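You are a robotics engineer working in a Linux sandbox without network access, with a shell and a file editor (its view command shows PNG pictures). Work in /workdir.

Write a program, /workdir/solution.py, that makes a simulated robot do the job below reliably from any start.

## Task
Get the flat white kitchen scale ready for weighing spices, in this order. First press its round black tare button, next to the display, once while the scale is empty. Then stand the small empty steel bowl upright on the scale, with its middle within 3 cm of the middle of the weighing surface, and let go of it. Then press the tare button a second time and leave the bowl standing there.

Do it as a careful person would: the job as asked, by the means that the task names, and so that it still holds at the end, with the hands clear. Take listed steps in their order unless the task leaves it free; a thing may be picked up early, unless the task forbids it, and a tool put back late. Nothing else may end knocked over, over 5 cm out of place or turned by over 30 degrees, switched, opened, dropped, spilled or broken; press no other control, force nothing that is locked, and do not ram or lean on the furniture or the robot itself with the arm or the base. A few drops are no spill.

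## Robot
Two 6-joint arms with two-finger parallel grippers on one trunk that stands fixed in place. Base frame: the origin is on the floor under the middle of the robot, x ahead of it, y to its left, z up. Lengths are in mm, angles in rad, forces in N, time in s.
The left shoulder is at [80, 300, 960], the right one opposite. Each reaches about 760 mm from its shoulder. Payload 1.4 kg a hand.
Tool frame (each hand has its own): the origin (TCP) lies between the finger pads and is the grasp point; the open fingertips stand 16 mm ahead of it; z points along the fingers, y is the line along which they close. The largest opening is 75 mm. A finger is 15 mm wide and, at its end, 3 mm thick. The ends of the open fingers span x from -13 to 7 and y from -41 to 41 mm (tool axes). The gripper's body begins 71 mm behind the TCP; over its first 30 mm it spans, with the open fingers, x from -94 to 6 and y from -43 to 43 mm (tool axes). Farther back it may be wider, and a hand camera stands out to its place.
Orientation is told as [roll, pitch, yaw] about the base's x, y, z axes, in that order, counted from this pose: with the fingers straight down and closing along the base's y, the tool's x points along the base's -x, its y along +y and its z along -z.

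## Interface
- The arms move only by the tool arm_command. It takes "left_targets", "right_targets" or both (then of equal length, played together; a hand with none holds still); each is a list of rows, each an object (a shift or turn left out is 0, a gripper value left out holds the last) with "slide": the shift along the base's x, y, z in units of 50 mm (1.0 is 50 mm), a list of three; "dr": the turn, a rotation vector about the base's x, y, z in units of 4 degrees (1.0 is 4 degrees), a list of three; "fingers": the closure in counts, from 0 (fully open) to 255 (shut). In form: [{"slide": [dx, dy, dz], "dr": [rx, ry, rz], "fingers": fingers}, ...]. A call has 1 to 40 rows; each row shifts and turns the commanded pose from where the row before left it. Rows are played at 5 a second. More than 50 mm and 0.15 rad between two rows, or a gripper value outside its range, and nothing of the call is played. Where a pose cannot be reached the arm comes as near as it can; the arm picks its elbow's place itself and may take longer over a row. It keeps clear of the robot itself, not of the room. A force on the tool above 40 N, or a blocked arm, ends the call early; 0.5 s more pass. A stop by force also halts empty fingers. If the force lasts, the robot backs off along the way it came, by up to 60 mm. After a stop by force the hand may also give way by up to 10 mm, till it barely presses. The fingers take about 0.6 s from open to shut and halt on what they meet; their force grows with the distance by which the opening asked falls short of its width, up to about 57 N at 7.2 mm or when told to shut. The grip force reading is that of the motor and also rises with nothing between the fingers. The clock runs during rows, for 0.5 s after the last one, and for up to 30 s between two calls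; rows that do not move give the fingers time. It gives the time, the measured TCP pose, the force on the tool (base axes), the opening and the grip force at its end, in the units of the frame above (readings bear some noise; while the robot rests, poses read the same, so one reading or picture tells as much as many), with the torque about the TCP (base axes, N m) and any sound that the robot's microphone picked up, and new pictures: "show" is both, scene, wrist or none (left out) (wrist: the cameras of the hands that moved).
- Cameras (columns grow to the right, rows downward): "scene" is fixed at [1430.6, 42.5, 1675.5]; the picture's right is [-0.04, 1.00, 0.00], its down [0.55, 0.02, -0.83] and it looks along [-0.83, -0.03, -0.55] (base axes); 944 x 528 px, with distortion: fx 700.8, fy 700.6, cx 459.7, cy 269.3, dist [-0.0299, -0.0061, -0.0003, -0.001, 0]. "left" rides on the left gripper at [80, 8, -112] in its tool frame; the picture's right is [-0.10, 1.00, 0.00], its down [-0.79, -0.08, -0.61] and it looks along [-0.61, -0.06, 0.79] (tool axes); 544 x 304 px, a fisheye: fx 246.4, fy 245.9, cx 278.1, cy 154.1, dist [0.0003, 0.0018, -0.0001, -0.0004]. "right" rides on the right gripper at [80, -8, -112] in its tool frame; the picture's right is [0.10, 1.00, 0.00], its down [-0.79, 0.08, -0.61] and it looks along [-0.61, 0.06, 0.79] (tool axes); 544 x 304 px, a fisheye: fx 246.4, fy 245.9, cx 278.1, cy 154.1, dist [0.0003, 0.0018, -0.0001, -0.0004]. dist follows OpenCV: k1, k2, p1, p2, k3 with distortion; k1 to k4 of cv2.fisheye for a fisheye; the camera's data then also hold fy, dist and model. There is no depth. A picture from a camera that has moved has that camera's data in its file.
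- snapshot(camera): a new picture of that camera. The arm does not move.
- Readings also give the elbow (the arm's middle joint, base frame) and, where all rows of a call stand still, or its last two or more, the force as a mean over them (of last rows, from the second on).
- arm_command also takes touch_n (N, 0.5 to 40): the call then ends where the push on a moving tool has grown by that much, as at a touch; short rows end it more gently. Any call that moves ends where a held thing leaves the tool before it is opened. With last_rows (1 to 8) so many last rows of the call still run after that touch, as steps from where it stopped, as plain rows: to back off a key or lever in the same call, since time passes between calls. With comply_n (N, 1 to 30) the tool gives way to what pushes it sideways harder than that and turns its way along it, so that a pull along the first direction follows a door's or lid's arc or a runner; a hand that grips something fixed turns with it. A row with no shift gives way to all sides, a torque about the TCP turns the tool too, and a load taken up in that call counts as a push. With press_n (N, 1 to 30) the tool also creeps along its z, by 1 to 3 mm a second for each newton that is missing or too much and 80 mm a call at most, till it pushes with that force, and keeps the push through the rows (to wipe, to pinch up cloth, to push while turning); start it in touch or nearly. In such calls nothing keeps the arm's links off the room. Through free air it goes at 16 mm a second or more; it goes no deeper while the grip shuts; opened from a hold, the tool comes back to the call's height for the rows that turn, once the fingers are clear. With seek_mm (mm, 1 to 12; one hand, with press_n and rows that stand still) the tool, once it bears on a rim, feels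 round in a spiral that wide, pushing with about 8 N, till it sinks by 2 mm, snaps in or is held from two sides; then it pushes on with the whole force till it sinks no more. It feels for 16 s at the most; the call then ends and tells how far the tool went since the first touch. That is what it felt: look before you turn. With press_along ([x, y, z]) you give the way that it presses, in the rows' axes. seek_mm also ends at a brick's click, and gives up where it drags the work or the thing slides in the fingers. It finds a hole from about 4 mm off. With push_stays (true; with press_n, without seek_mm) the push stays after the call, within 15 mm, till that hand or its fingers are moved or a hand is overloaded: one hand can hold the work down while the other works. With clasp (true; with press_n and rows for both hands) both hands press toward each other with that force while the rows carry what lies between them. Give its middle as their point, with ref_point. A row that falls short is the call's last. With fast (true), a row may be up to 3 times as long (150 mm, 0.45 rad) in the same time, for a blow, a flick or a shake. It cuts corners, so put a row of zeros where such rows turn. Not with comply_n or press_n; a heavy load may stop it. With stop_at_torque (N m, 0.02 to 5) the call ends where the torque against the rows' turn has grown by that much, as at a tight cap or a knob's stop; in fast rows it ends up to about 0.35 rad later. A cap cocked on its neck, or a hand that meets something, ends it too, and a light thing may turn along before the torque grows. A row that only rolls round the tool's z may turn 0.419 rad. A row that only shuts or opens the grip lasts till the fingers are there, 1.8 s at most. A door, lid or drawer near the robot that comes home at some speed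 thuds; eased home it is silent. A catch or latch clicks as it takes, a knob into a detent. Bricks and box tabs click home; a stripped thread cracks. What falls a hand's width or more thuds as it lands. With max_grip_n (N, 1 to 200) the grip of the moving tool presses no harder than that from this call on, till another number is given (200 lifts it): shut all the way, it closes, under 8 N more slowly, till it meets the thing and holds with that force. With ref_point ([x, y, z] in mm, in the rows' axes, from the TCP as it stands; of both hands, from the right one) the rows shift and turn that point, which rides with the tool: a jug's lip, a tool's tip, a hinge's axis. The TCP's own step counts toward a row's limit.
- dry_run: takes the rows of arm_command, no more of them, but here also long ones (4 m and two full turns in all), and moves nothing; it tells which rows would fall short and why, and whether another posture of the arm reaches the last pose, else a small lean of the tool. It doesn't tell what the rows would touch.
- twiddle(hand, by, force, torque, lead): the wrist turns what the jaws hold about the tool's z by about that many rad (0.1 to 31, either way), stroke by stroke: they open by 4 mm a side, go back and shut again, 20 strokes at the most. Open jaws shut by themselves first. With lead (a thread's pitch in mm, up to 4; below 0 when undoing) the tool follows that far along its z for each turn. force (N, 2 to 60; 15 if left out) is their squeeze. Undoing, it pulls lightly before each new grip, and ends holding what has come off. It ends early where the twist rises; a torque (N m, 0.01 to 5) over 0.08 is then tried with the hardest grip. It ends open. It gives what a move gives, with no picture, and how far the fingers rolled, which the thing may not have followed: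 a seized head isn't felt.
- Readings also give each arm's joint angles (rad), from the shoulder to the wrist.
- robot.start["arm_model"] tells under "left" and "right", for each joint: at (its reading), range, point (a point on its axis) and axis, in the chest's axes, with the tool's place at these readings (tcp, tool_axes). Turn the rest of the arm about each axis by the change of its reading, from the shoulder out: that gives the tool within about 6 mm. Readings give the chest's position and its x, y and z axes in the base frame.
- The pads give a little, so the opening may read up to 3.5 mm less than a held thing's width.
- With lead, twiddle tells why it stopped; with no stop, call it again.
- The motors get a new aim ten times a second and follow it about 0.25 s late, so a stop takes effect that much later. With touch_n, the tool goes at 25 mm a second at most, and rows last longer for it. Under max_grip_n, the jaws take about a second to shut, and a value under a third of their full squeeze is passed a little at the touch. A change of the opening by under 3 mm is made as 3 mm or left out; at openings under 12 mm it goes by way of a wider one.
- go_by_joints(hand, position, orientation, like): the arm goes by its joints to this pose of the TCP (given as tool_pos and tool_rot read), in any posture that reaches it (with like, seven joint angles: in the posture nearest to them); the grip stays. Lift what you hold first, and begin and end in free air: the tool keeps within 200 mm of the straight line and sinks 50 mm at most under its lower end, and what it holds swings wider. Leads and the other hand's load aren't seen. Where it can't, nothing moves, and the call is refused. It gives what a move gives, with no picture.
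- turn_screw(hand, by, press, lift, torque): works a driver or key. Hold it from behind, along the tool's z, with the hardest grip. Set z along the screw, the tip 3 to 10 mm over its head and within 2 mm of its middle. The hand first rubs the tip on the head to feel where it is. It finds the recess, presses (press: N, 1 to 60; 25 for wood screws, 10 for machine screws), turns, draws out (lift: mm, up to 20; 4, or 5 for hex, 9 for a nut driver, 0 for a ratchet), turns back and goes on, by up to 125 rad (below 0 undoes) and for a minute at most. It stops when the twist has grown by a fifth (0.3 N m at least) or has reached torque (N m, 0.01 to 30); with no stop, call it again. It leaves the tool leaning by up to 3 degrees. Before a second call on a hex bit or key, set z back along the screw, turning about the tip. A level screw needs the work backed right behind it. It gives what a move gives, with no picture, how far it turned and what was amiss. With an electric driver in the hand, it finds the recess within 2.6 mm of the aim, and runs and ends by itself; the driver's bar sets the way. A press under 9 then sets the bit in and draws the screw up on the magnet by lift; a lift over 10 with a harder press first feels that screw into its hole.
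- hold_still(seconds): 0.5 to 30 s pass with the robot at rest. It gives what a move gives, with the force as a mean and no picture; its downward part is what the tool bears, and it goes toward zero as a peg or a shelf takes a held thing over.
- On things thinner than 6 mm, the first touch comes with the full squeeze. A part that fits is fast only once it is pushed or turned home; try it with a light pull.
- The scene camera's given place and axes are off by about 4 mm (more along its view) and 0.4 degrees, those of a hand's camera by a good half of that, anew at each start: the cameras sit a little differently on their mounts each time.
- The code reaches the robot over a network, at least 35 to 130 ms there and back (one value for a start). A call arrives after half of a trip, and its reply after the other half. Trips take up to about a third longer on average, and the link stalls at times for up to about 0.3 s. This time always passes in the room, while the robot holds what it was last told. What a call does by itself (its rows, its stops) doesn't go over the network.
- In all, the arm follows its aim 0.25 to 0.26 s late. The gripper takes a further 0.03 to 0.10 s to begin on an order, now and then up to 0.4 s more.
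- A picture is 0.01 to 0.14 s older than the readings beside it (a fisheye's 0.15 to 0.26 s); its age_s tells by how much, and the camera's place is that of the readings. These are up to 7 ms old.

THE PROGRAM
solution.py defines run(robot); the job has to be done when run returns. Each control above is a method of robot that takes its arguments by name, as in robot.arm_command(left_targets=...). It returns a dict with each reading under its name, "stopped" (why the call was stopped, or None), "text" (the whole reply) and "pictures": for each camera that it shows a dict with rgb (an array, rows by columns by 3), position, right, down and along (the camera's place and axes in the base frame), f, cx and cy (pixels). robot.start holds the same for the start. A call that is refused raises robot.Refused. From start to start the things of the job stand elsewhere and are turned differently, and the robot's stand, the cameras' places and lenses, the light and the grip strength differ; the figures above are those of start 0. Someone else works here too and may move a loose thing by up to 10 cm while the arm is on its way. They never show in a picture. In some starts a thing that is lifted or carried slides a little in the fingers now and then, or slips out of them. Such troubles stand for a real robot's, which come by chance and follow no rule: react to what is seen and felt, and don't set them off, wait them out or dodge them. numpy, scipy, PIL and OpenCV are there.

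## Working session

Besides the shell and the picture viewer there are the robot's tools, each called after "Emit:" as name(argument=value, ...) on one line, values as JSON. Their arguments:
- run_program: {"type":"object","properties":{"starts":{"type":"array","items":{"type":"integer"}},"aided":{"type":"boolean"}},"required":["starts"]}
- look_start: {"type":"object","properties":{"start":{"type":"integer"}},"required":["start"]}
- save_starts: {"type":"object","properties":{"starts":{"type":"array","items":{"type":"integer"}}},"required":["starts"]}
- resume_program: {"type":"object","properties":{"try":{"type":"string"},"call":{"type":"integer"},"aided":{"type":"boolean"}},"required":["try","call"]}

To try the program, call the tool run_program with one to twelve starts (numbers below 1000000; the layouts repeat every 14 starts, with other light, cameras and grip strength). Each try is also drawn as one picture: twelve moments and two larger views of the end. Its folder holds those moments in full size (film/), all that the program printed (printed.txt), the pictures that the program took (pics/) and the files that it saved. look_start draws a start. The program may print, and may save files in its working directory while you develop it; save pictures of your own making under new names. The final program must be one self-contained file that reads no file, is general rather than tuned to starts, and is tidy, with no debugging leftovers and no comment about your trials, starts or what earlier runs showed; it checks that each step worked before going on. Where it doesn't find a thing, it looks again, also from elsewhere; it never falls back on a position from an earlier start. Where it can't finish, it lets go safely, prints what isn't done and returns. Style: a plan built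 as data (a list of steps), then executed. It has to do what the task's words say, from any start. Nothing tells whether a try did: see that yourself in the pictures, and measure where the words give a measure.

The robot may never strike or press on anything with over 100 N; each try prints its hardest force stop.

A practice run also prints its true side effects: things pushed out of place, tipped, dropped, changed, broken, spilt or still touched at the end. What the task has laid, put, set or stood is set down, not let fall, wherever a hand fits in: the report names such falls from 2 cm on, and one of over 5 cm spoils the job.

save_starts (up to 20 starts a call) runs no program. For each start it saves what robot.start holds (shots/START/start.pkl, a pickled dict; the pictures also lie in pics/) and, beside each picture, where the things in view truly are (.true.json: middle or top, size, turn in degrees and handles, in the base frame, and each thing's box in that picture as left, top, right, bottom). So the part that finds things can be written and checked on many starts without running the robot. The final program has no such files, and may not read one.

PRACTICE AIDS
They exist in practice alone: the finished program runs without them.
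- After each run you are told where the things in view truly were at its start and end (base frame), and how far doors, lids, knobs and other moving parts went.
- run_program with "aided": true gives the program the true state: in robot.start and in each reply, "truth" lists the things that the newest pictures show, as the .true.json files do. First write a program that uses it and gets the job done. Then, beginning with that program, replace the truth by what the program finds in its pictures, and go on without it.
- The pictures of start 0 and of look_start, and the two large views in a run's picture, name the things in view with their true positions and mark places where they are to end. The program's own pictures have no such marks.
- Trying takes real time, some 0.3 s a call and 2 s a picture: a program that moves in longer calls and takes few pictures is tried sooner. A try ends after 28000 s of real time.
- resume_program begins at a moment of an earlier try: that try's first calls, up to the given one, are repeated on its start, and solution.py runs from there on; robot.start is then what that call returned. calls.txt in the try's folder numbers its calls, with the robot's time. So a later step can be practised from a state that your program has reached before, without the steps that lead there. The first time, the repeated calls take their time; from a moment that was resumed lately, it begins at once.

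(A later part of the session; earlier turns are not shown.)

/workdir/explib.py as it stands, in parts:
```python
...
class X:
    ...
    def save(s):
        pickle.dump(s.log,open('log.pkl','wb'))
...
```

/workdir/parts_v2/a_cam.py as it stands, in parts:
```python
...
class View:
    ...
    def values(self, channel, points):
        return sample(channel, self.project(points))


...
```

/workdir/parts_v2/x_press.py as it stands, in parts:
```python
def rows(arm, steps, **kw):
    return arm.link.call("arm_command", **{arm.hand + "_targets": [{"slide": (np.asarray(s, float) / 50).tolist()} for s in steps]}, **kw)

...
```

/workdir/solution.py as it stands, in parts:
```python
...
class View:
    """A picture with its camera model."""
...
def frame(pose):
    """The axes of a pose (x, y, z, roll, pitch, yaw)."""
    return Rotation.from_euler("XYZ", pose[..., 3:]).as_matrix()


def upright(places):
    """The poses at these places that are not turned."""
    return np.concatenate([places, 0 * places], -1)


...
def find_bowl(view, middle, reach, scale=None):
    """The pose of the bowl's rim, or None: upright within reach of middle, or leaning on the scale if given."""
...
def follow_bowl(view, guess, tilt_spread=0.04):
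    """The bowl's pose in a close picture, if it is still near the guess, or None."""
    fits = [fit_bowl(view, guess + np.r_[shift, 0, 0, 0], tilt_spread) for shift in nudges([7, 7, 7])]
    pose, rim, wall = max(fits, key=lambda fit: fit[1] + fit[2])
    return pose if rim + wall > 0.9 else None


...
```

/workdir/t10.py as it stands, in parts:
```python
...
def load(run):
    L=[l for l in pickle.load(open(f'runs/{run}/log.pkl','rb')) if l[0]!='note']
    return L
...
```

View /tmp/chk029.png

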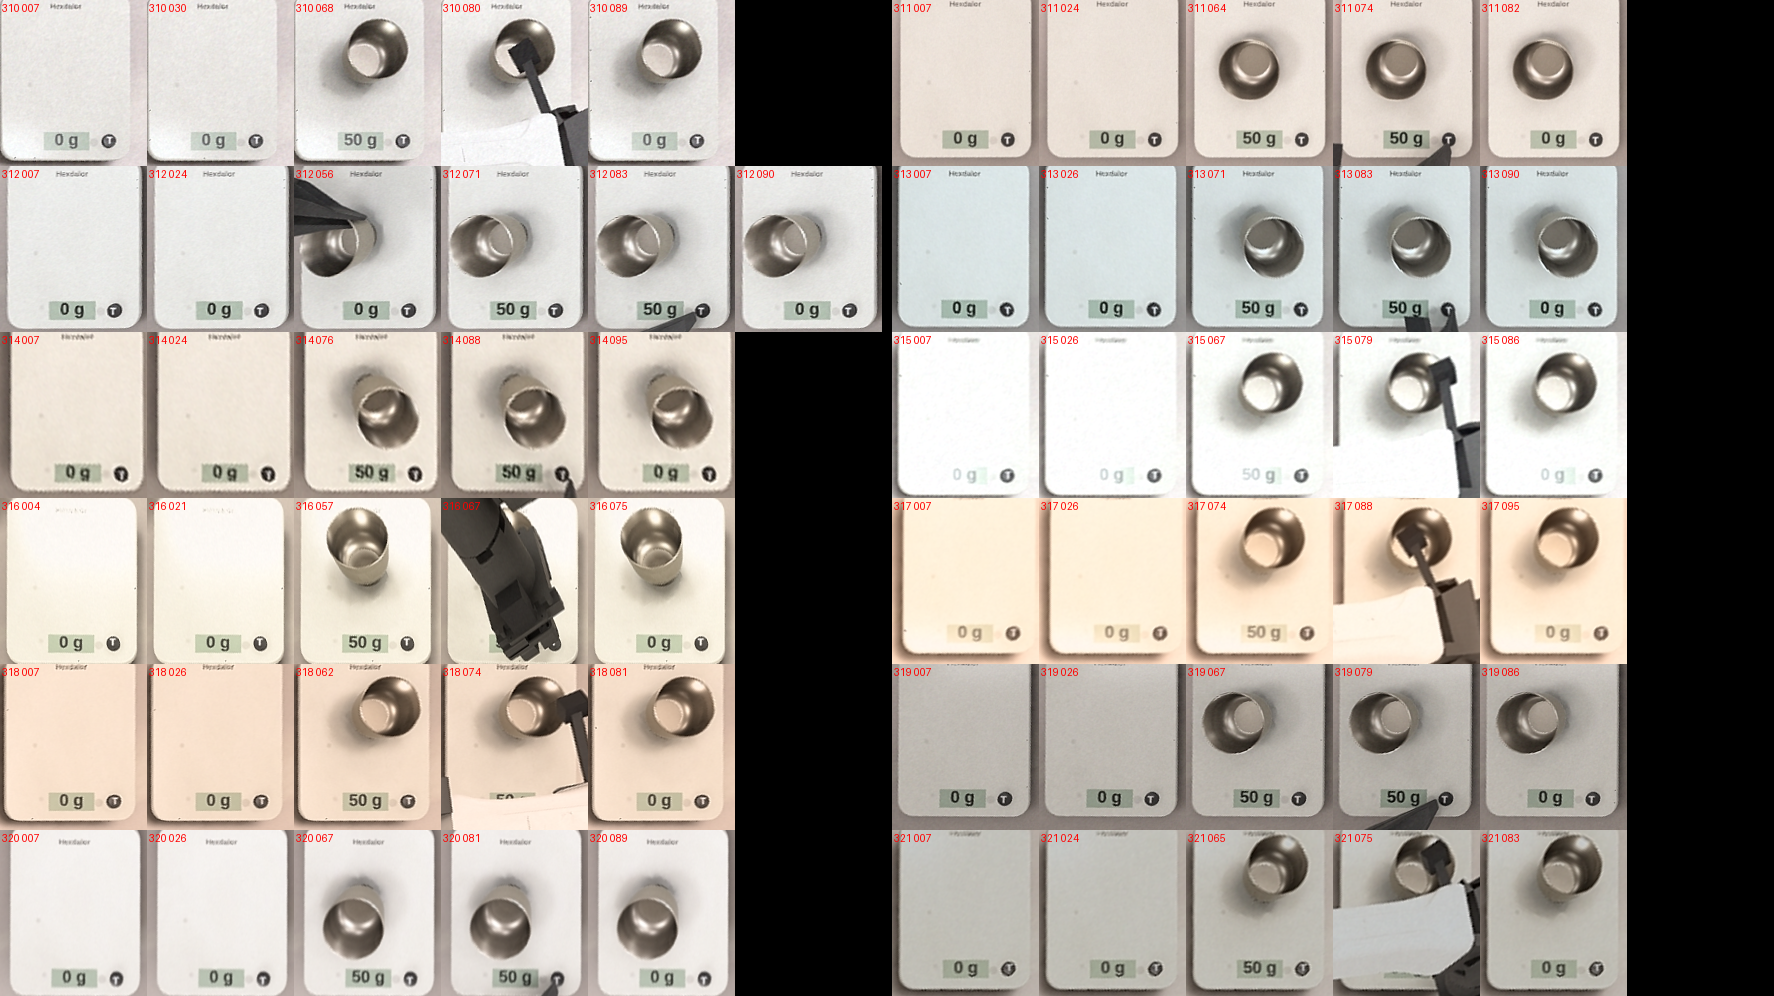

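View /tmp/chk030.png

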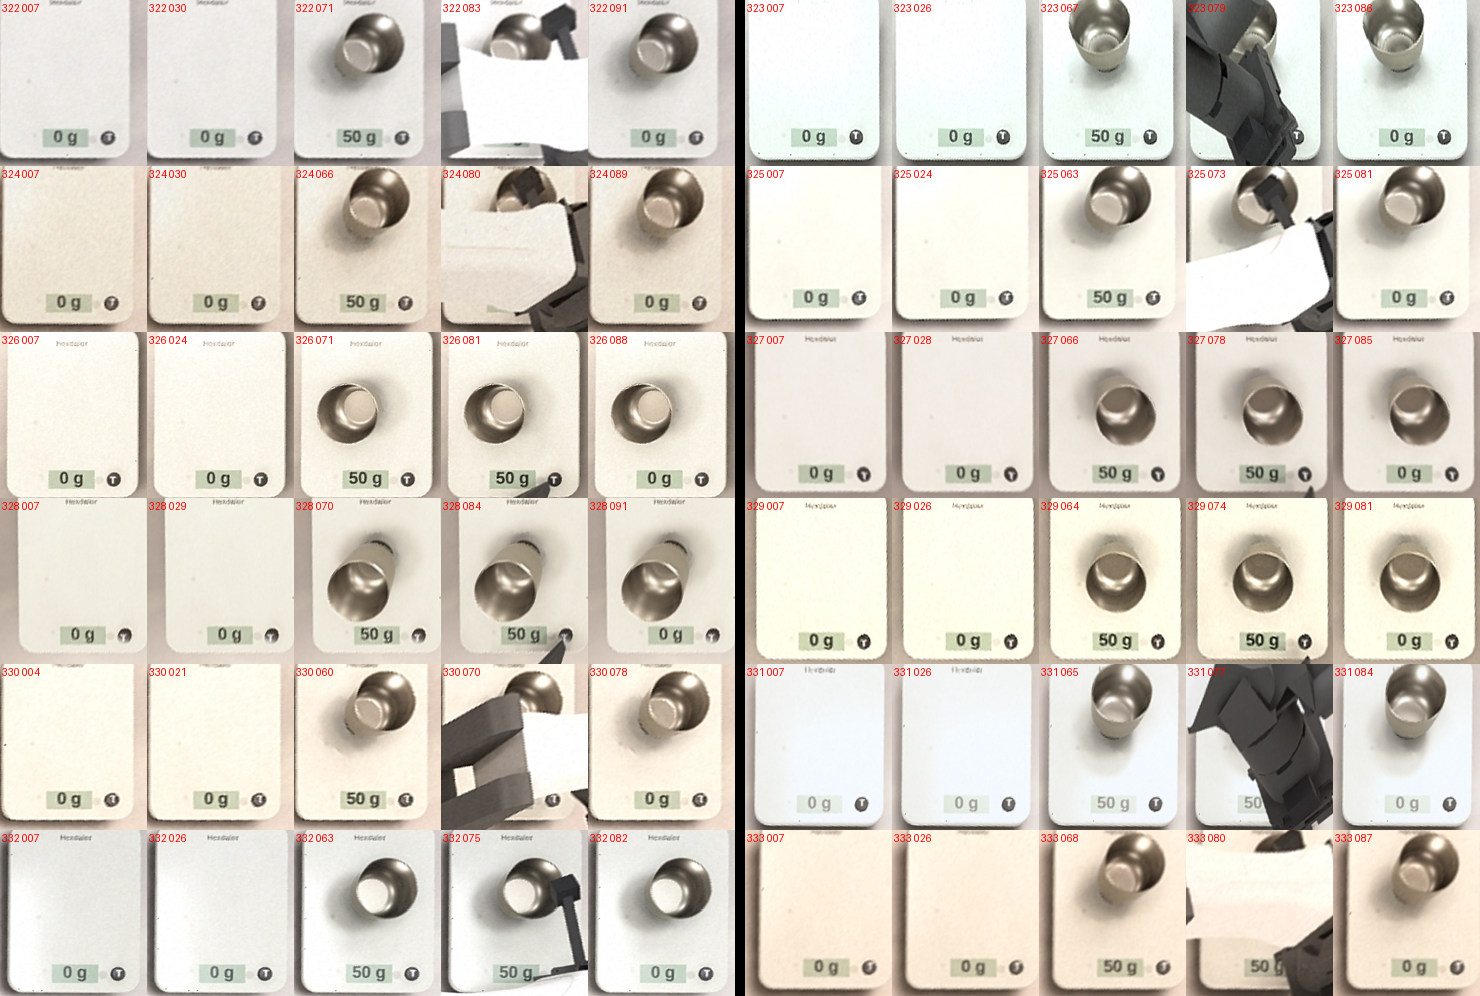

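View /tmp/carry.png

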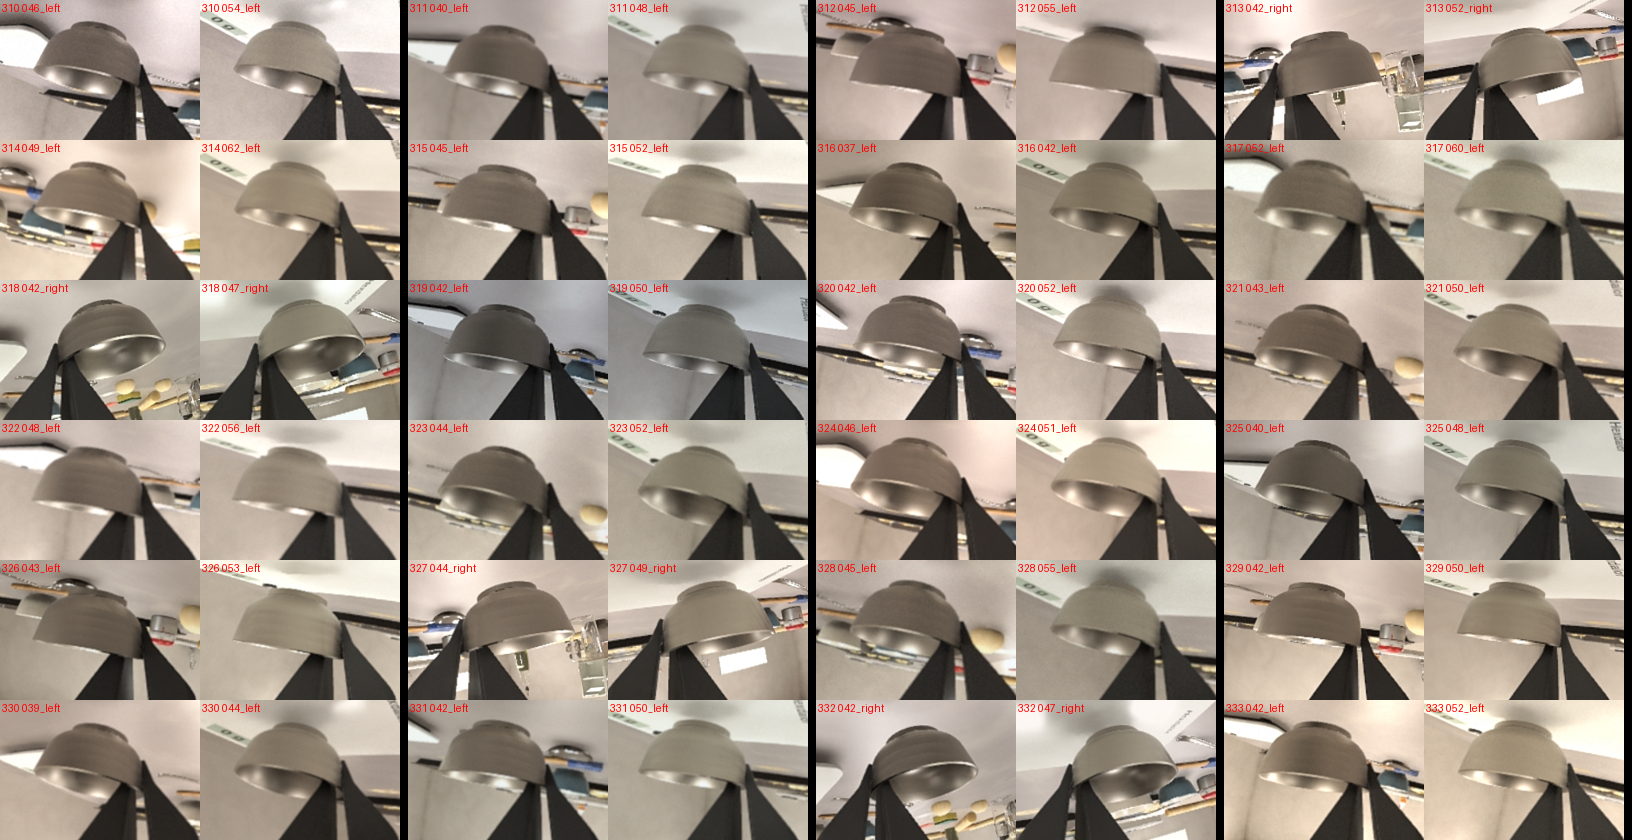

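```bash
cd /workdir && cat > t35.py <<'E'
import json,glob,numpy as np
from PIL import Image, ImageDraw
import solution as S
np.set_printoptions(precision=1,suppress=True)
def V(p):
    j=json.load(open(p)); j['rgb']=np.array(Image.open(p[:-5]+'.png').convert('RGB')); return S.View(j)
def part(r):
    ps=sorted(glob.glob(r+'/pics/*.json'))[3:]; sc=[k for k,n in enumerate(ps) if 'scene' in n]; return ps[sc[1]+1:sc[2]]
show=[]
for s,at in ((314,[530,319]),(317,[547,211])):
    ps=part(f'runs/029_start{s}'); show+=[ps[0],ps[1],ps[2]]
    for p in ps[:4]:
        b=S.find_bowl(V(p),np.r_[at,937.],170); print(p[5:],None if b is None else b[:3])
for r in ('runs/029_start312','runs/030_start326'):
    ps=part(r); rim=np.array([567,261,937.])
    for p in ps[1:7]:
        v=V(p); b=S.follow_bowl(v,S.upright(rim))
        if b is None: b=S.find_bowl(v,rim,60)
        if b is not None: rim=b[:3]
        print(p[5:],'camera',v.position,'rim',None if b is None else b[:3],'camera over table by the bowl',None if b is None else round(float((v.position-b[:3])@S.frame(b)[:,2]+37),1))
show+=part('runs/029_start312')[4:7]
ps=part('runs/029_start313'); show+=[ps[5],ps[7],ps[9]]
im=Image.new('RGB',(544*3,304*4))
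for i,p in enumerate(show):
    t=Image.open(p[:-5]+'.png').convert('RGB'); ImageDraw.Draw(t).text((4,4),p[5:],fill=(255,0,0)); im.paste(t,((i%3)*544,(i//3)*304))
im.save('/tmp/ev.png')
E
python3 t35.py; sed -n 18,38p runs/029_start312/calls.txt | tr '\n' ';'; echo; cat parts/z_dev.py; ls runs/02[45]_start*4/ runs/01[234]_start{4,18,32,46,60}/ 2>/dev/null | head -30
```

```text
029_start314/pics/027_left.json [544.8 318.  945.6]
029_start314/pics/029_left.json [573.  372.9 959.8]
029_start314/pics/033_left.json [580.6 368.1 951.7]
029_start314/pics/036_left.json [585.5 374.1 949. ]
029_start317/pics/029_left.json [539.7 214.3 933.1]
029_start317/pics/031_left.json None
029_start317/pics/036_left.json [484.7 154.6 927.6]
029_start317/pics/039_left.json [484.1 162.3 934.8]
029_start312/pics/029_left.json camera [390.9 287.8 983.3] rim [564.6 263.4 921.9] camera over table by the bowl 92.2
029_start312/pics/032_left.json camera [416.3 286.8 951.1] rim [567.8 262.5 922.4] camera over table by the bowl 61.4
029_start312/pics/034_left.json camera [423.9 285.4 935.7] rim [565.8 261.  924.2] camera over table by the bowl 50.8
029_start312/pics/037_left.json camera [420.7 285.2 918.5] rim [572.1 259.7 920.4] camera over table by the bowl 31.5
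029_start312/pics/039_left.json camera [422.1 282.8 913.8] rim [572.1 259.7 920.7] camera over table by the bowl 26.6
029_start312/pics/041_left.json camera [428.2 282.2 912.9] rim [572.6 259.7 920.8] camera over table by the bowl 25.0
030_start326/pics/029_left.json camera [394.4 289.6 979.7] rim [569.9 262.4 920.2] camera over table by the bowl 89.0
030_start326/pics/032_left.json camera [420.5 287.9 947.4] rim [571.  261.5 922.3] camera over table by the bowl 61.4
030_start326/pics/034_left.json camera [427.1 287.2 934.5] rim [569.1 260.6 923.5] camera over table by the bowl 50.9
030_start326/pics/037_left.json camera [422.4 284.7 918. ] rim [575.3 258.7 919.3] camera over table by the bowl 32.0
030_start326/pics/039_left.json camera [426.5 283.7 911.4] rim [576.2 258.7 919.7] camera over table by the bowl 25.1
030_start326/pics/043_left.json camera [425.9 281.5 952.6] rim None camera over table by the bowl None
18 36.2 s snapshot;19 42.0 s arm_command;20 42.1 s snapshot;21 46.3 s arm_command;22 46.4 s snapshot;23 49.3 s arm_command;24 49.3 s snapshot;25 52.0 s arm_command;26 52.1 s snapshot;27 54.6 s arm_command;28 54.6 s snapshot;29 56.9 s arm_command;30 57.0 s snapshot;31 59.1 s arm_command;32 59.1 s snapshot;33 60.8 s arm_command;34 63.6 s arm_command;35 63.7 s snapshot;36 66.8 s arm_command;37 66.8 s snapshot;38 70.1 s arm_command;


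import pickle
LOG = []; CANDS = []; LINES = []
np.set_printoptions(suppress=True, precision=1, linewidth=200)
def say(*a): LINES.append(' '.join(str(x) for x in a))
def note(*a):
    say('  ', *[round(float(x), 2) if isinstance(x, (float, np.floating)) else x for x in a]); LOG.append(('note', a, None))
def record(name, args, reply):
    LOG.append((name, args, reply))
    extra = [l[:160] for l in reply['text'].split('\n') if not l.startswith(('left_', 'right_', 'chest', 'clock', 'left joints allow', 'right joints allow', 'truth', 'taken'))]
    n = len([l for l in LOG if l[0] != 'note']) - 1
    if name == 'arm_command':
        h = 'left' if 'left_targets' in args else 'right'
        d = np.sum([r['slide'] for r in args[h + '_targets']], 0) * 50
        say(n, reply['clock'], h[0], d, '->', reply[h + '_tool_pos'], 'gap', reply[h + '_finger_gap'], reply['stopped'] or '', extra or '')
    else:
        t = [th for th in reply.get('truth', []) if th['name'] == 'small steel bowl']
        say(n, 'look', args.get('camera'), *(['truth', t[0]['centre'], t[0]['tilt']] if t else []), extra or '')
_run = run
def run(robot):
    LOG.append(('start', None, robot.start))
    try:
        _run(robot)
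    finally:
        pickle.dump(LOG, open('log.pkl', 'wb'))
        print('clicks', sum(l[2]['text'].count('click') for l in LOG if l[0] == 'arm_command'), 'grips', sum(l[0] == 'arm_command' and len(r) == 3 and r[0].get('fingers') == 255 and not any(r[0]['slide']) for l in LOG if l[0] == 'arm_command' for r in l[1].values()), [l[2]['stopped'] for l in LOG if l[0] == 'arm_command' and l[2]['stopped']])
        open('dev.txt', 'w').write('\n'.join(LINES) + '\n')
runs/013_start18/:
calls.txt
dev.txt
film
film.png
log.pkl
pics
printed.txt
solution.py

runs/014_start32/:
calls.txt
dev.txt
film
film.png
log.pkl
pics
printed.txt
solution.py

runs/024_start54/:
calls.txt
dev.txt
film
film.png
log.pkl
pics
printed.txt
solution.py
```

View /tmp/ev.png

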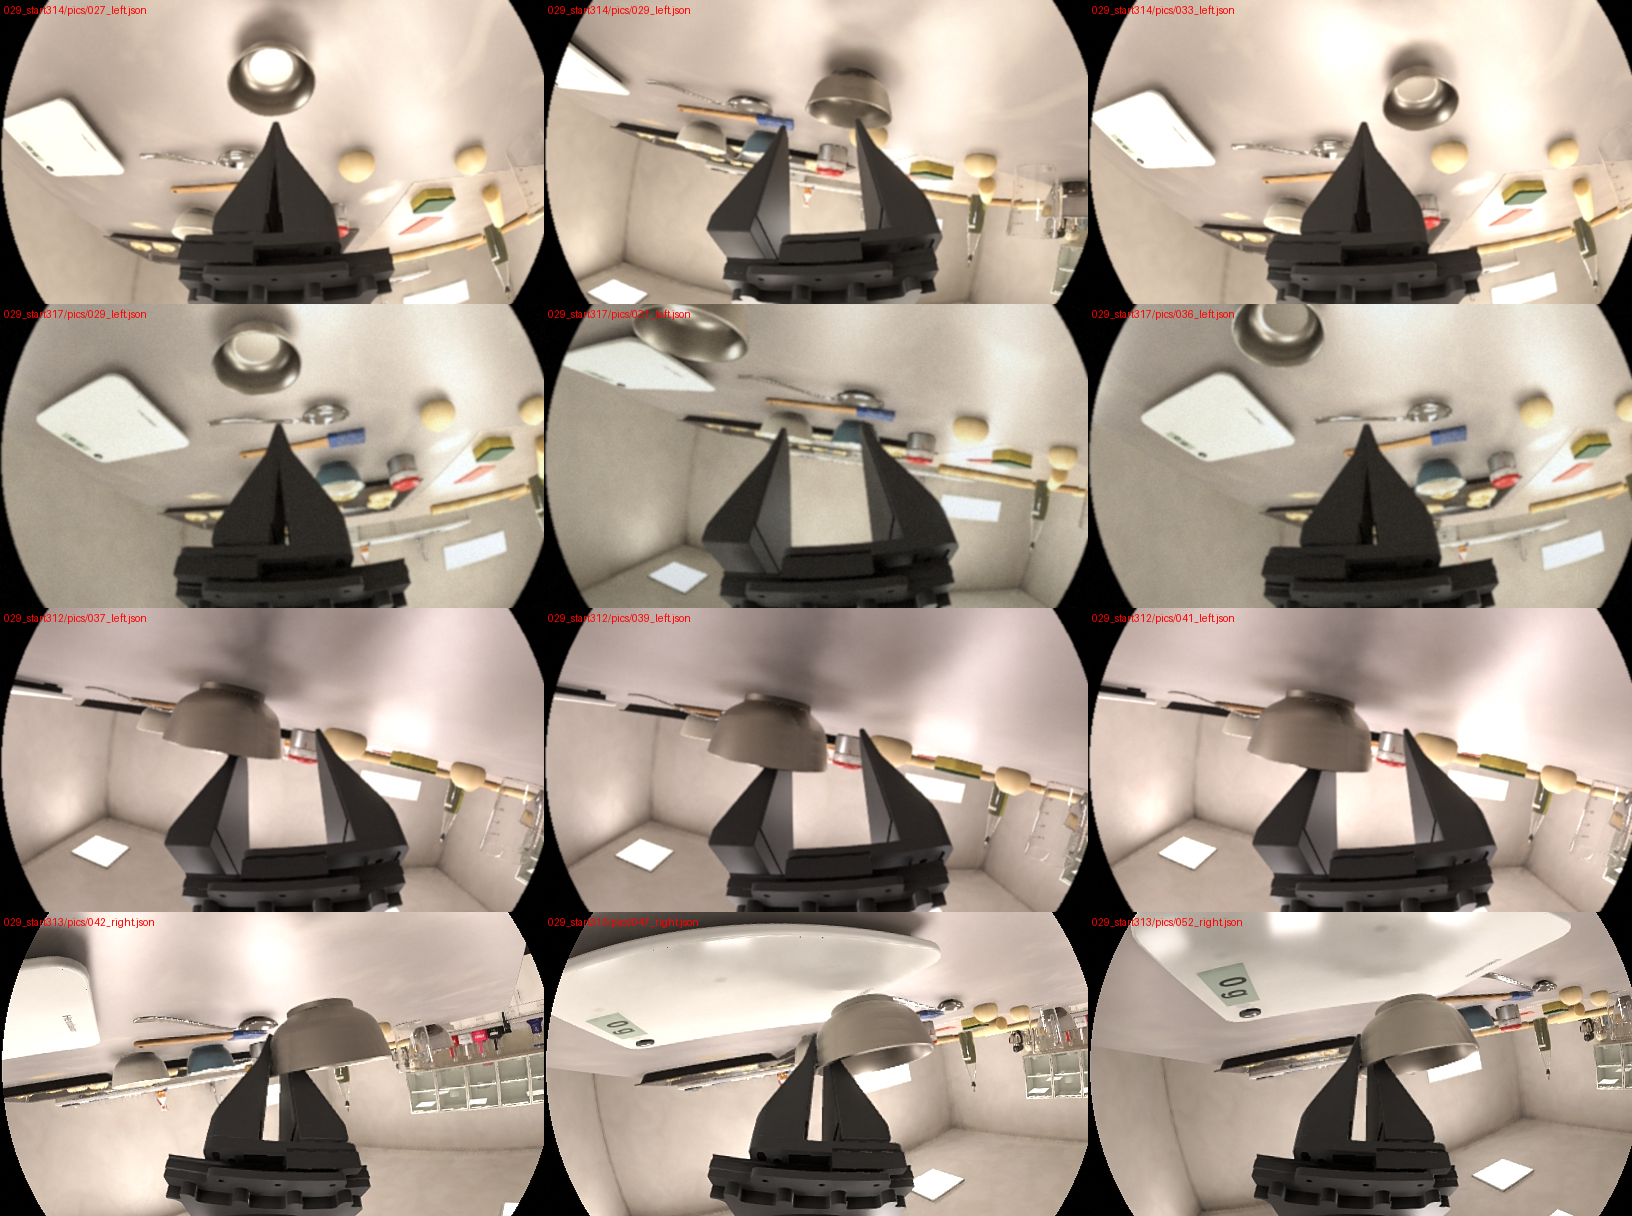

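```bash
cd /workdir && cat > t36.py <<'E'
import glob,pickle,numpy as np
for r in sorted(glob.glob('runs/0[12]*_start*')):
    n=int(r.split('start')[1])
    if n%14 not in (4,6) or not glob.glob(r+'/log.pkl'): continue
    L=[l for l in pickle.load(open(r+'/log.pkl','rb')) if l[0]=='arm_command']
    k=next((i for i,l in enumerate(L) for rows in l[1].values() if isinstance(rows,list) and len(rows)==3 and rows[0].get('fingers')==255 and not any(rows[0]['slide'])),None)
    if k is None: continue
    h='left' if 'left_targets' in L[k][1] else 'right'
    print(r[5:],'layout',n%14,h,' '.join('[ask %.0f z %.0f Fz %.1f]'%(50*sum(x['slide'][2] for x in l[1][h+'_targets']),l[2][h+'_tool_pos'][2],l[2][h+'_contact_force'][2]) for l in L[k-4:k+2] if h+'_targets' in l[1]))
E
python3 t36.py
```

```text
Traceback (most recent call last):
  File "/workdir/t36.py", line 6, in <module>
    k=next((i for i,l in enumerate(L) for rows in l[1].values() if isinstance(rows,list) and len(rows)==3 and rows[0].get('fingers')==255 and not any(rows[0]['slide'])),None)
  File "/workdir/t36.py", line 6, in <genexpr>
    k=next((i for i,l in enumerate(L) for rows in l[1].values() if isinstance(rows,list) and len(rows)==3 and rows[0].get('fingers')==255 and not any(rows[0]['slide'])),None)
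                                                                                                              ^^^^^^^^^^^
AttributeError: 'int' object has no attribute 'get'
```

```bash
cd /workdir && sed -i "s/isinstance(rows,list) and len(rows)==3 and/isinstance(rows,list) and len(rows)==3 and isinstance(rows[0],dict) and/" t36.py && python3 t36.py
```

```text
012_start6 layout 6 left [ask -15 z 1004 Fz 0.8] [ask -29 z 983 Fz 1.8] [ask -19 z 964 Fz 1.5] [ask -15 z 950 Fz 1.5] [ask 0 z 949 Fz 1.7] [ask 52 z 984 Fz -2.4]
013_start18 layout 4 left [ask -17 z 933 Fz 1.0] [ask -17 z 918 Fz 2.5] [ask -6 z 909 Fz 1.5] [ask 0 z 906 Fz 0.9] [ask 0 z 910 Fz 1.0] [ask 52 z 942 Fz -3.0]
013_start20 layout 6 left [ask -20 z 998 Fz 0.7] [ask -30 z 977 Fz 0.6] [ask -16 z 958 Fz 2.0] [ask -10 z 948 Fz 2.5] [ask 0 z 947 Fz 0.4] [ask 52 z 985 Fz -3.2]
014_start32 layout 4 left [ask -36 z 948 Fz 2.1] [ask -19 z 930 Fz 1.9] [ask -17 z 914 Fz 1.5] [ask -4 z 911 Fz 1.6] [ask 0 z 913 Fz 0.6] [ask 52 z 943 Fz -3.1]
014_start34 layout 6 left [ask -18 z 999 Fz 1.8] [ask -26 z 982 Fz 1.1] [ask -18 z 965 Fz 0.9] [ask -16 z 949 Fz 1.5] [ask 0 z 948 Fz 0.5] [ask 52 z 983 Fz -2.5]
023_start46 layout 4 left [ask -36 z 949 Fz 0.7] [ask -19 z 934 Fz 1.8] [ask -19 z 915 Fz 2.7] [ask -2 z 910 Fz -0.2] [ask 0 z 914 Fz 1.4] [ask 52 z 946 Fz -3.0]
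023_start48 layout 6 left [ask -17 z 966 Fz 2.2] [ask -14 z 953 Fz 1.9] [ask 0 z 944 Fz -0.1] [ask 0 z 947 Fz 0.8] [ask 0 z 948 Fz 0.5] [ask 52 z 988 Fz -2.8]
024_start46 layout 4 left [ask -39 z 974 Fz 0.0] [ask -34 z 949 Fz 1.7] [ask -18 z 932 Fz 2.5] [ask -16 z 916 Fz 2.2] [ask 0 z 918 Fz 1.9] [ask 52 z 949 Fz -2.4]
024_start60 layout 4 left [ask -18 z 933 Fz 1.9] [ask -17 z 915 Fz 2.7] [ask -3 z 910 Fz 0.9] [ask 0 z 908 Fz 0.2] [ask 0 z 911 Fz 0.2] [ask 52 z 945 Fz -2.5]
025_start62 layout 6 left [ask -16 z 1002 Fz 0.8] [ask -28 z 984 Fz 2.0] [ask -19 z 963 Fz 1.7] [ask -15 z 950 Fz 2.5] [ask 0 z 949 Fz 1.0] [ask 52 z 984 Fz -3.0]
```

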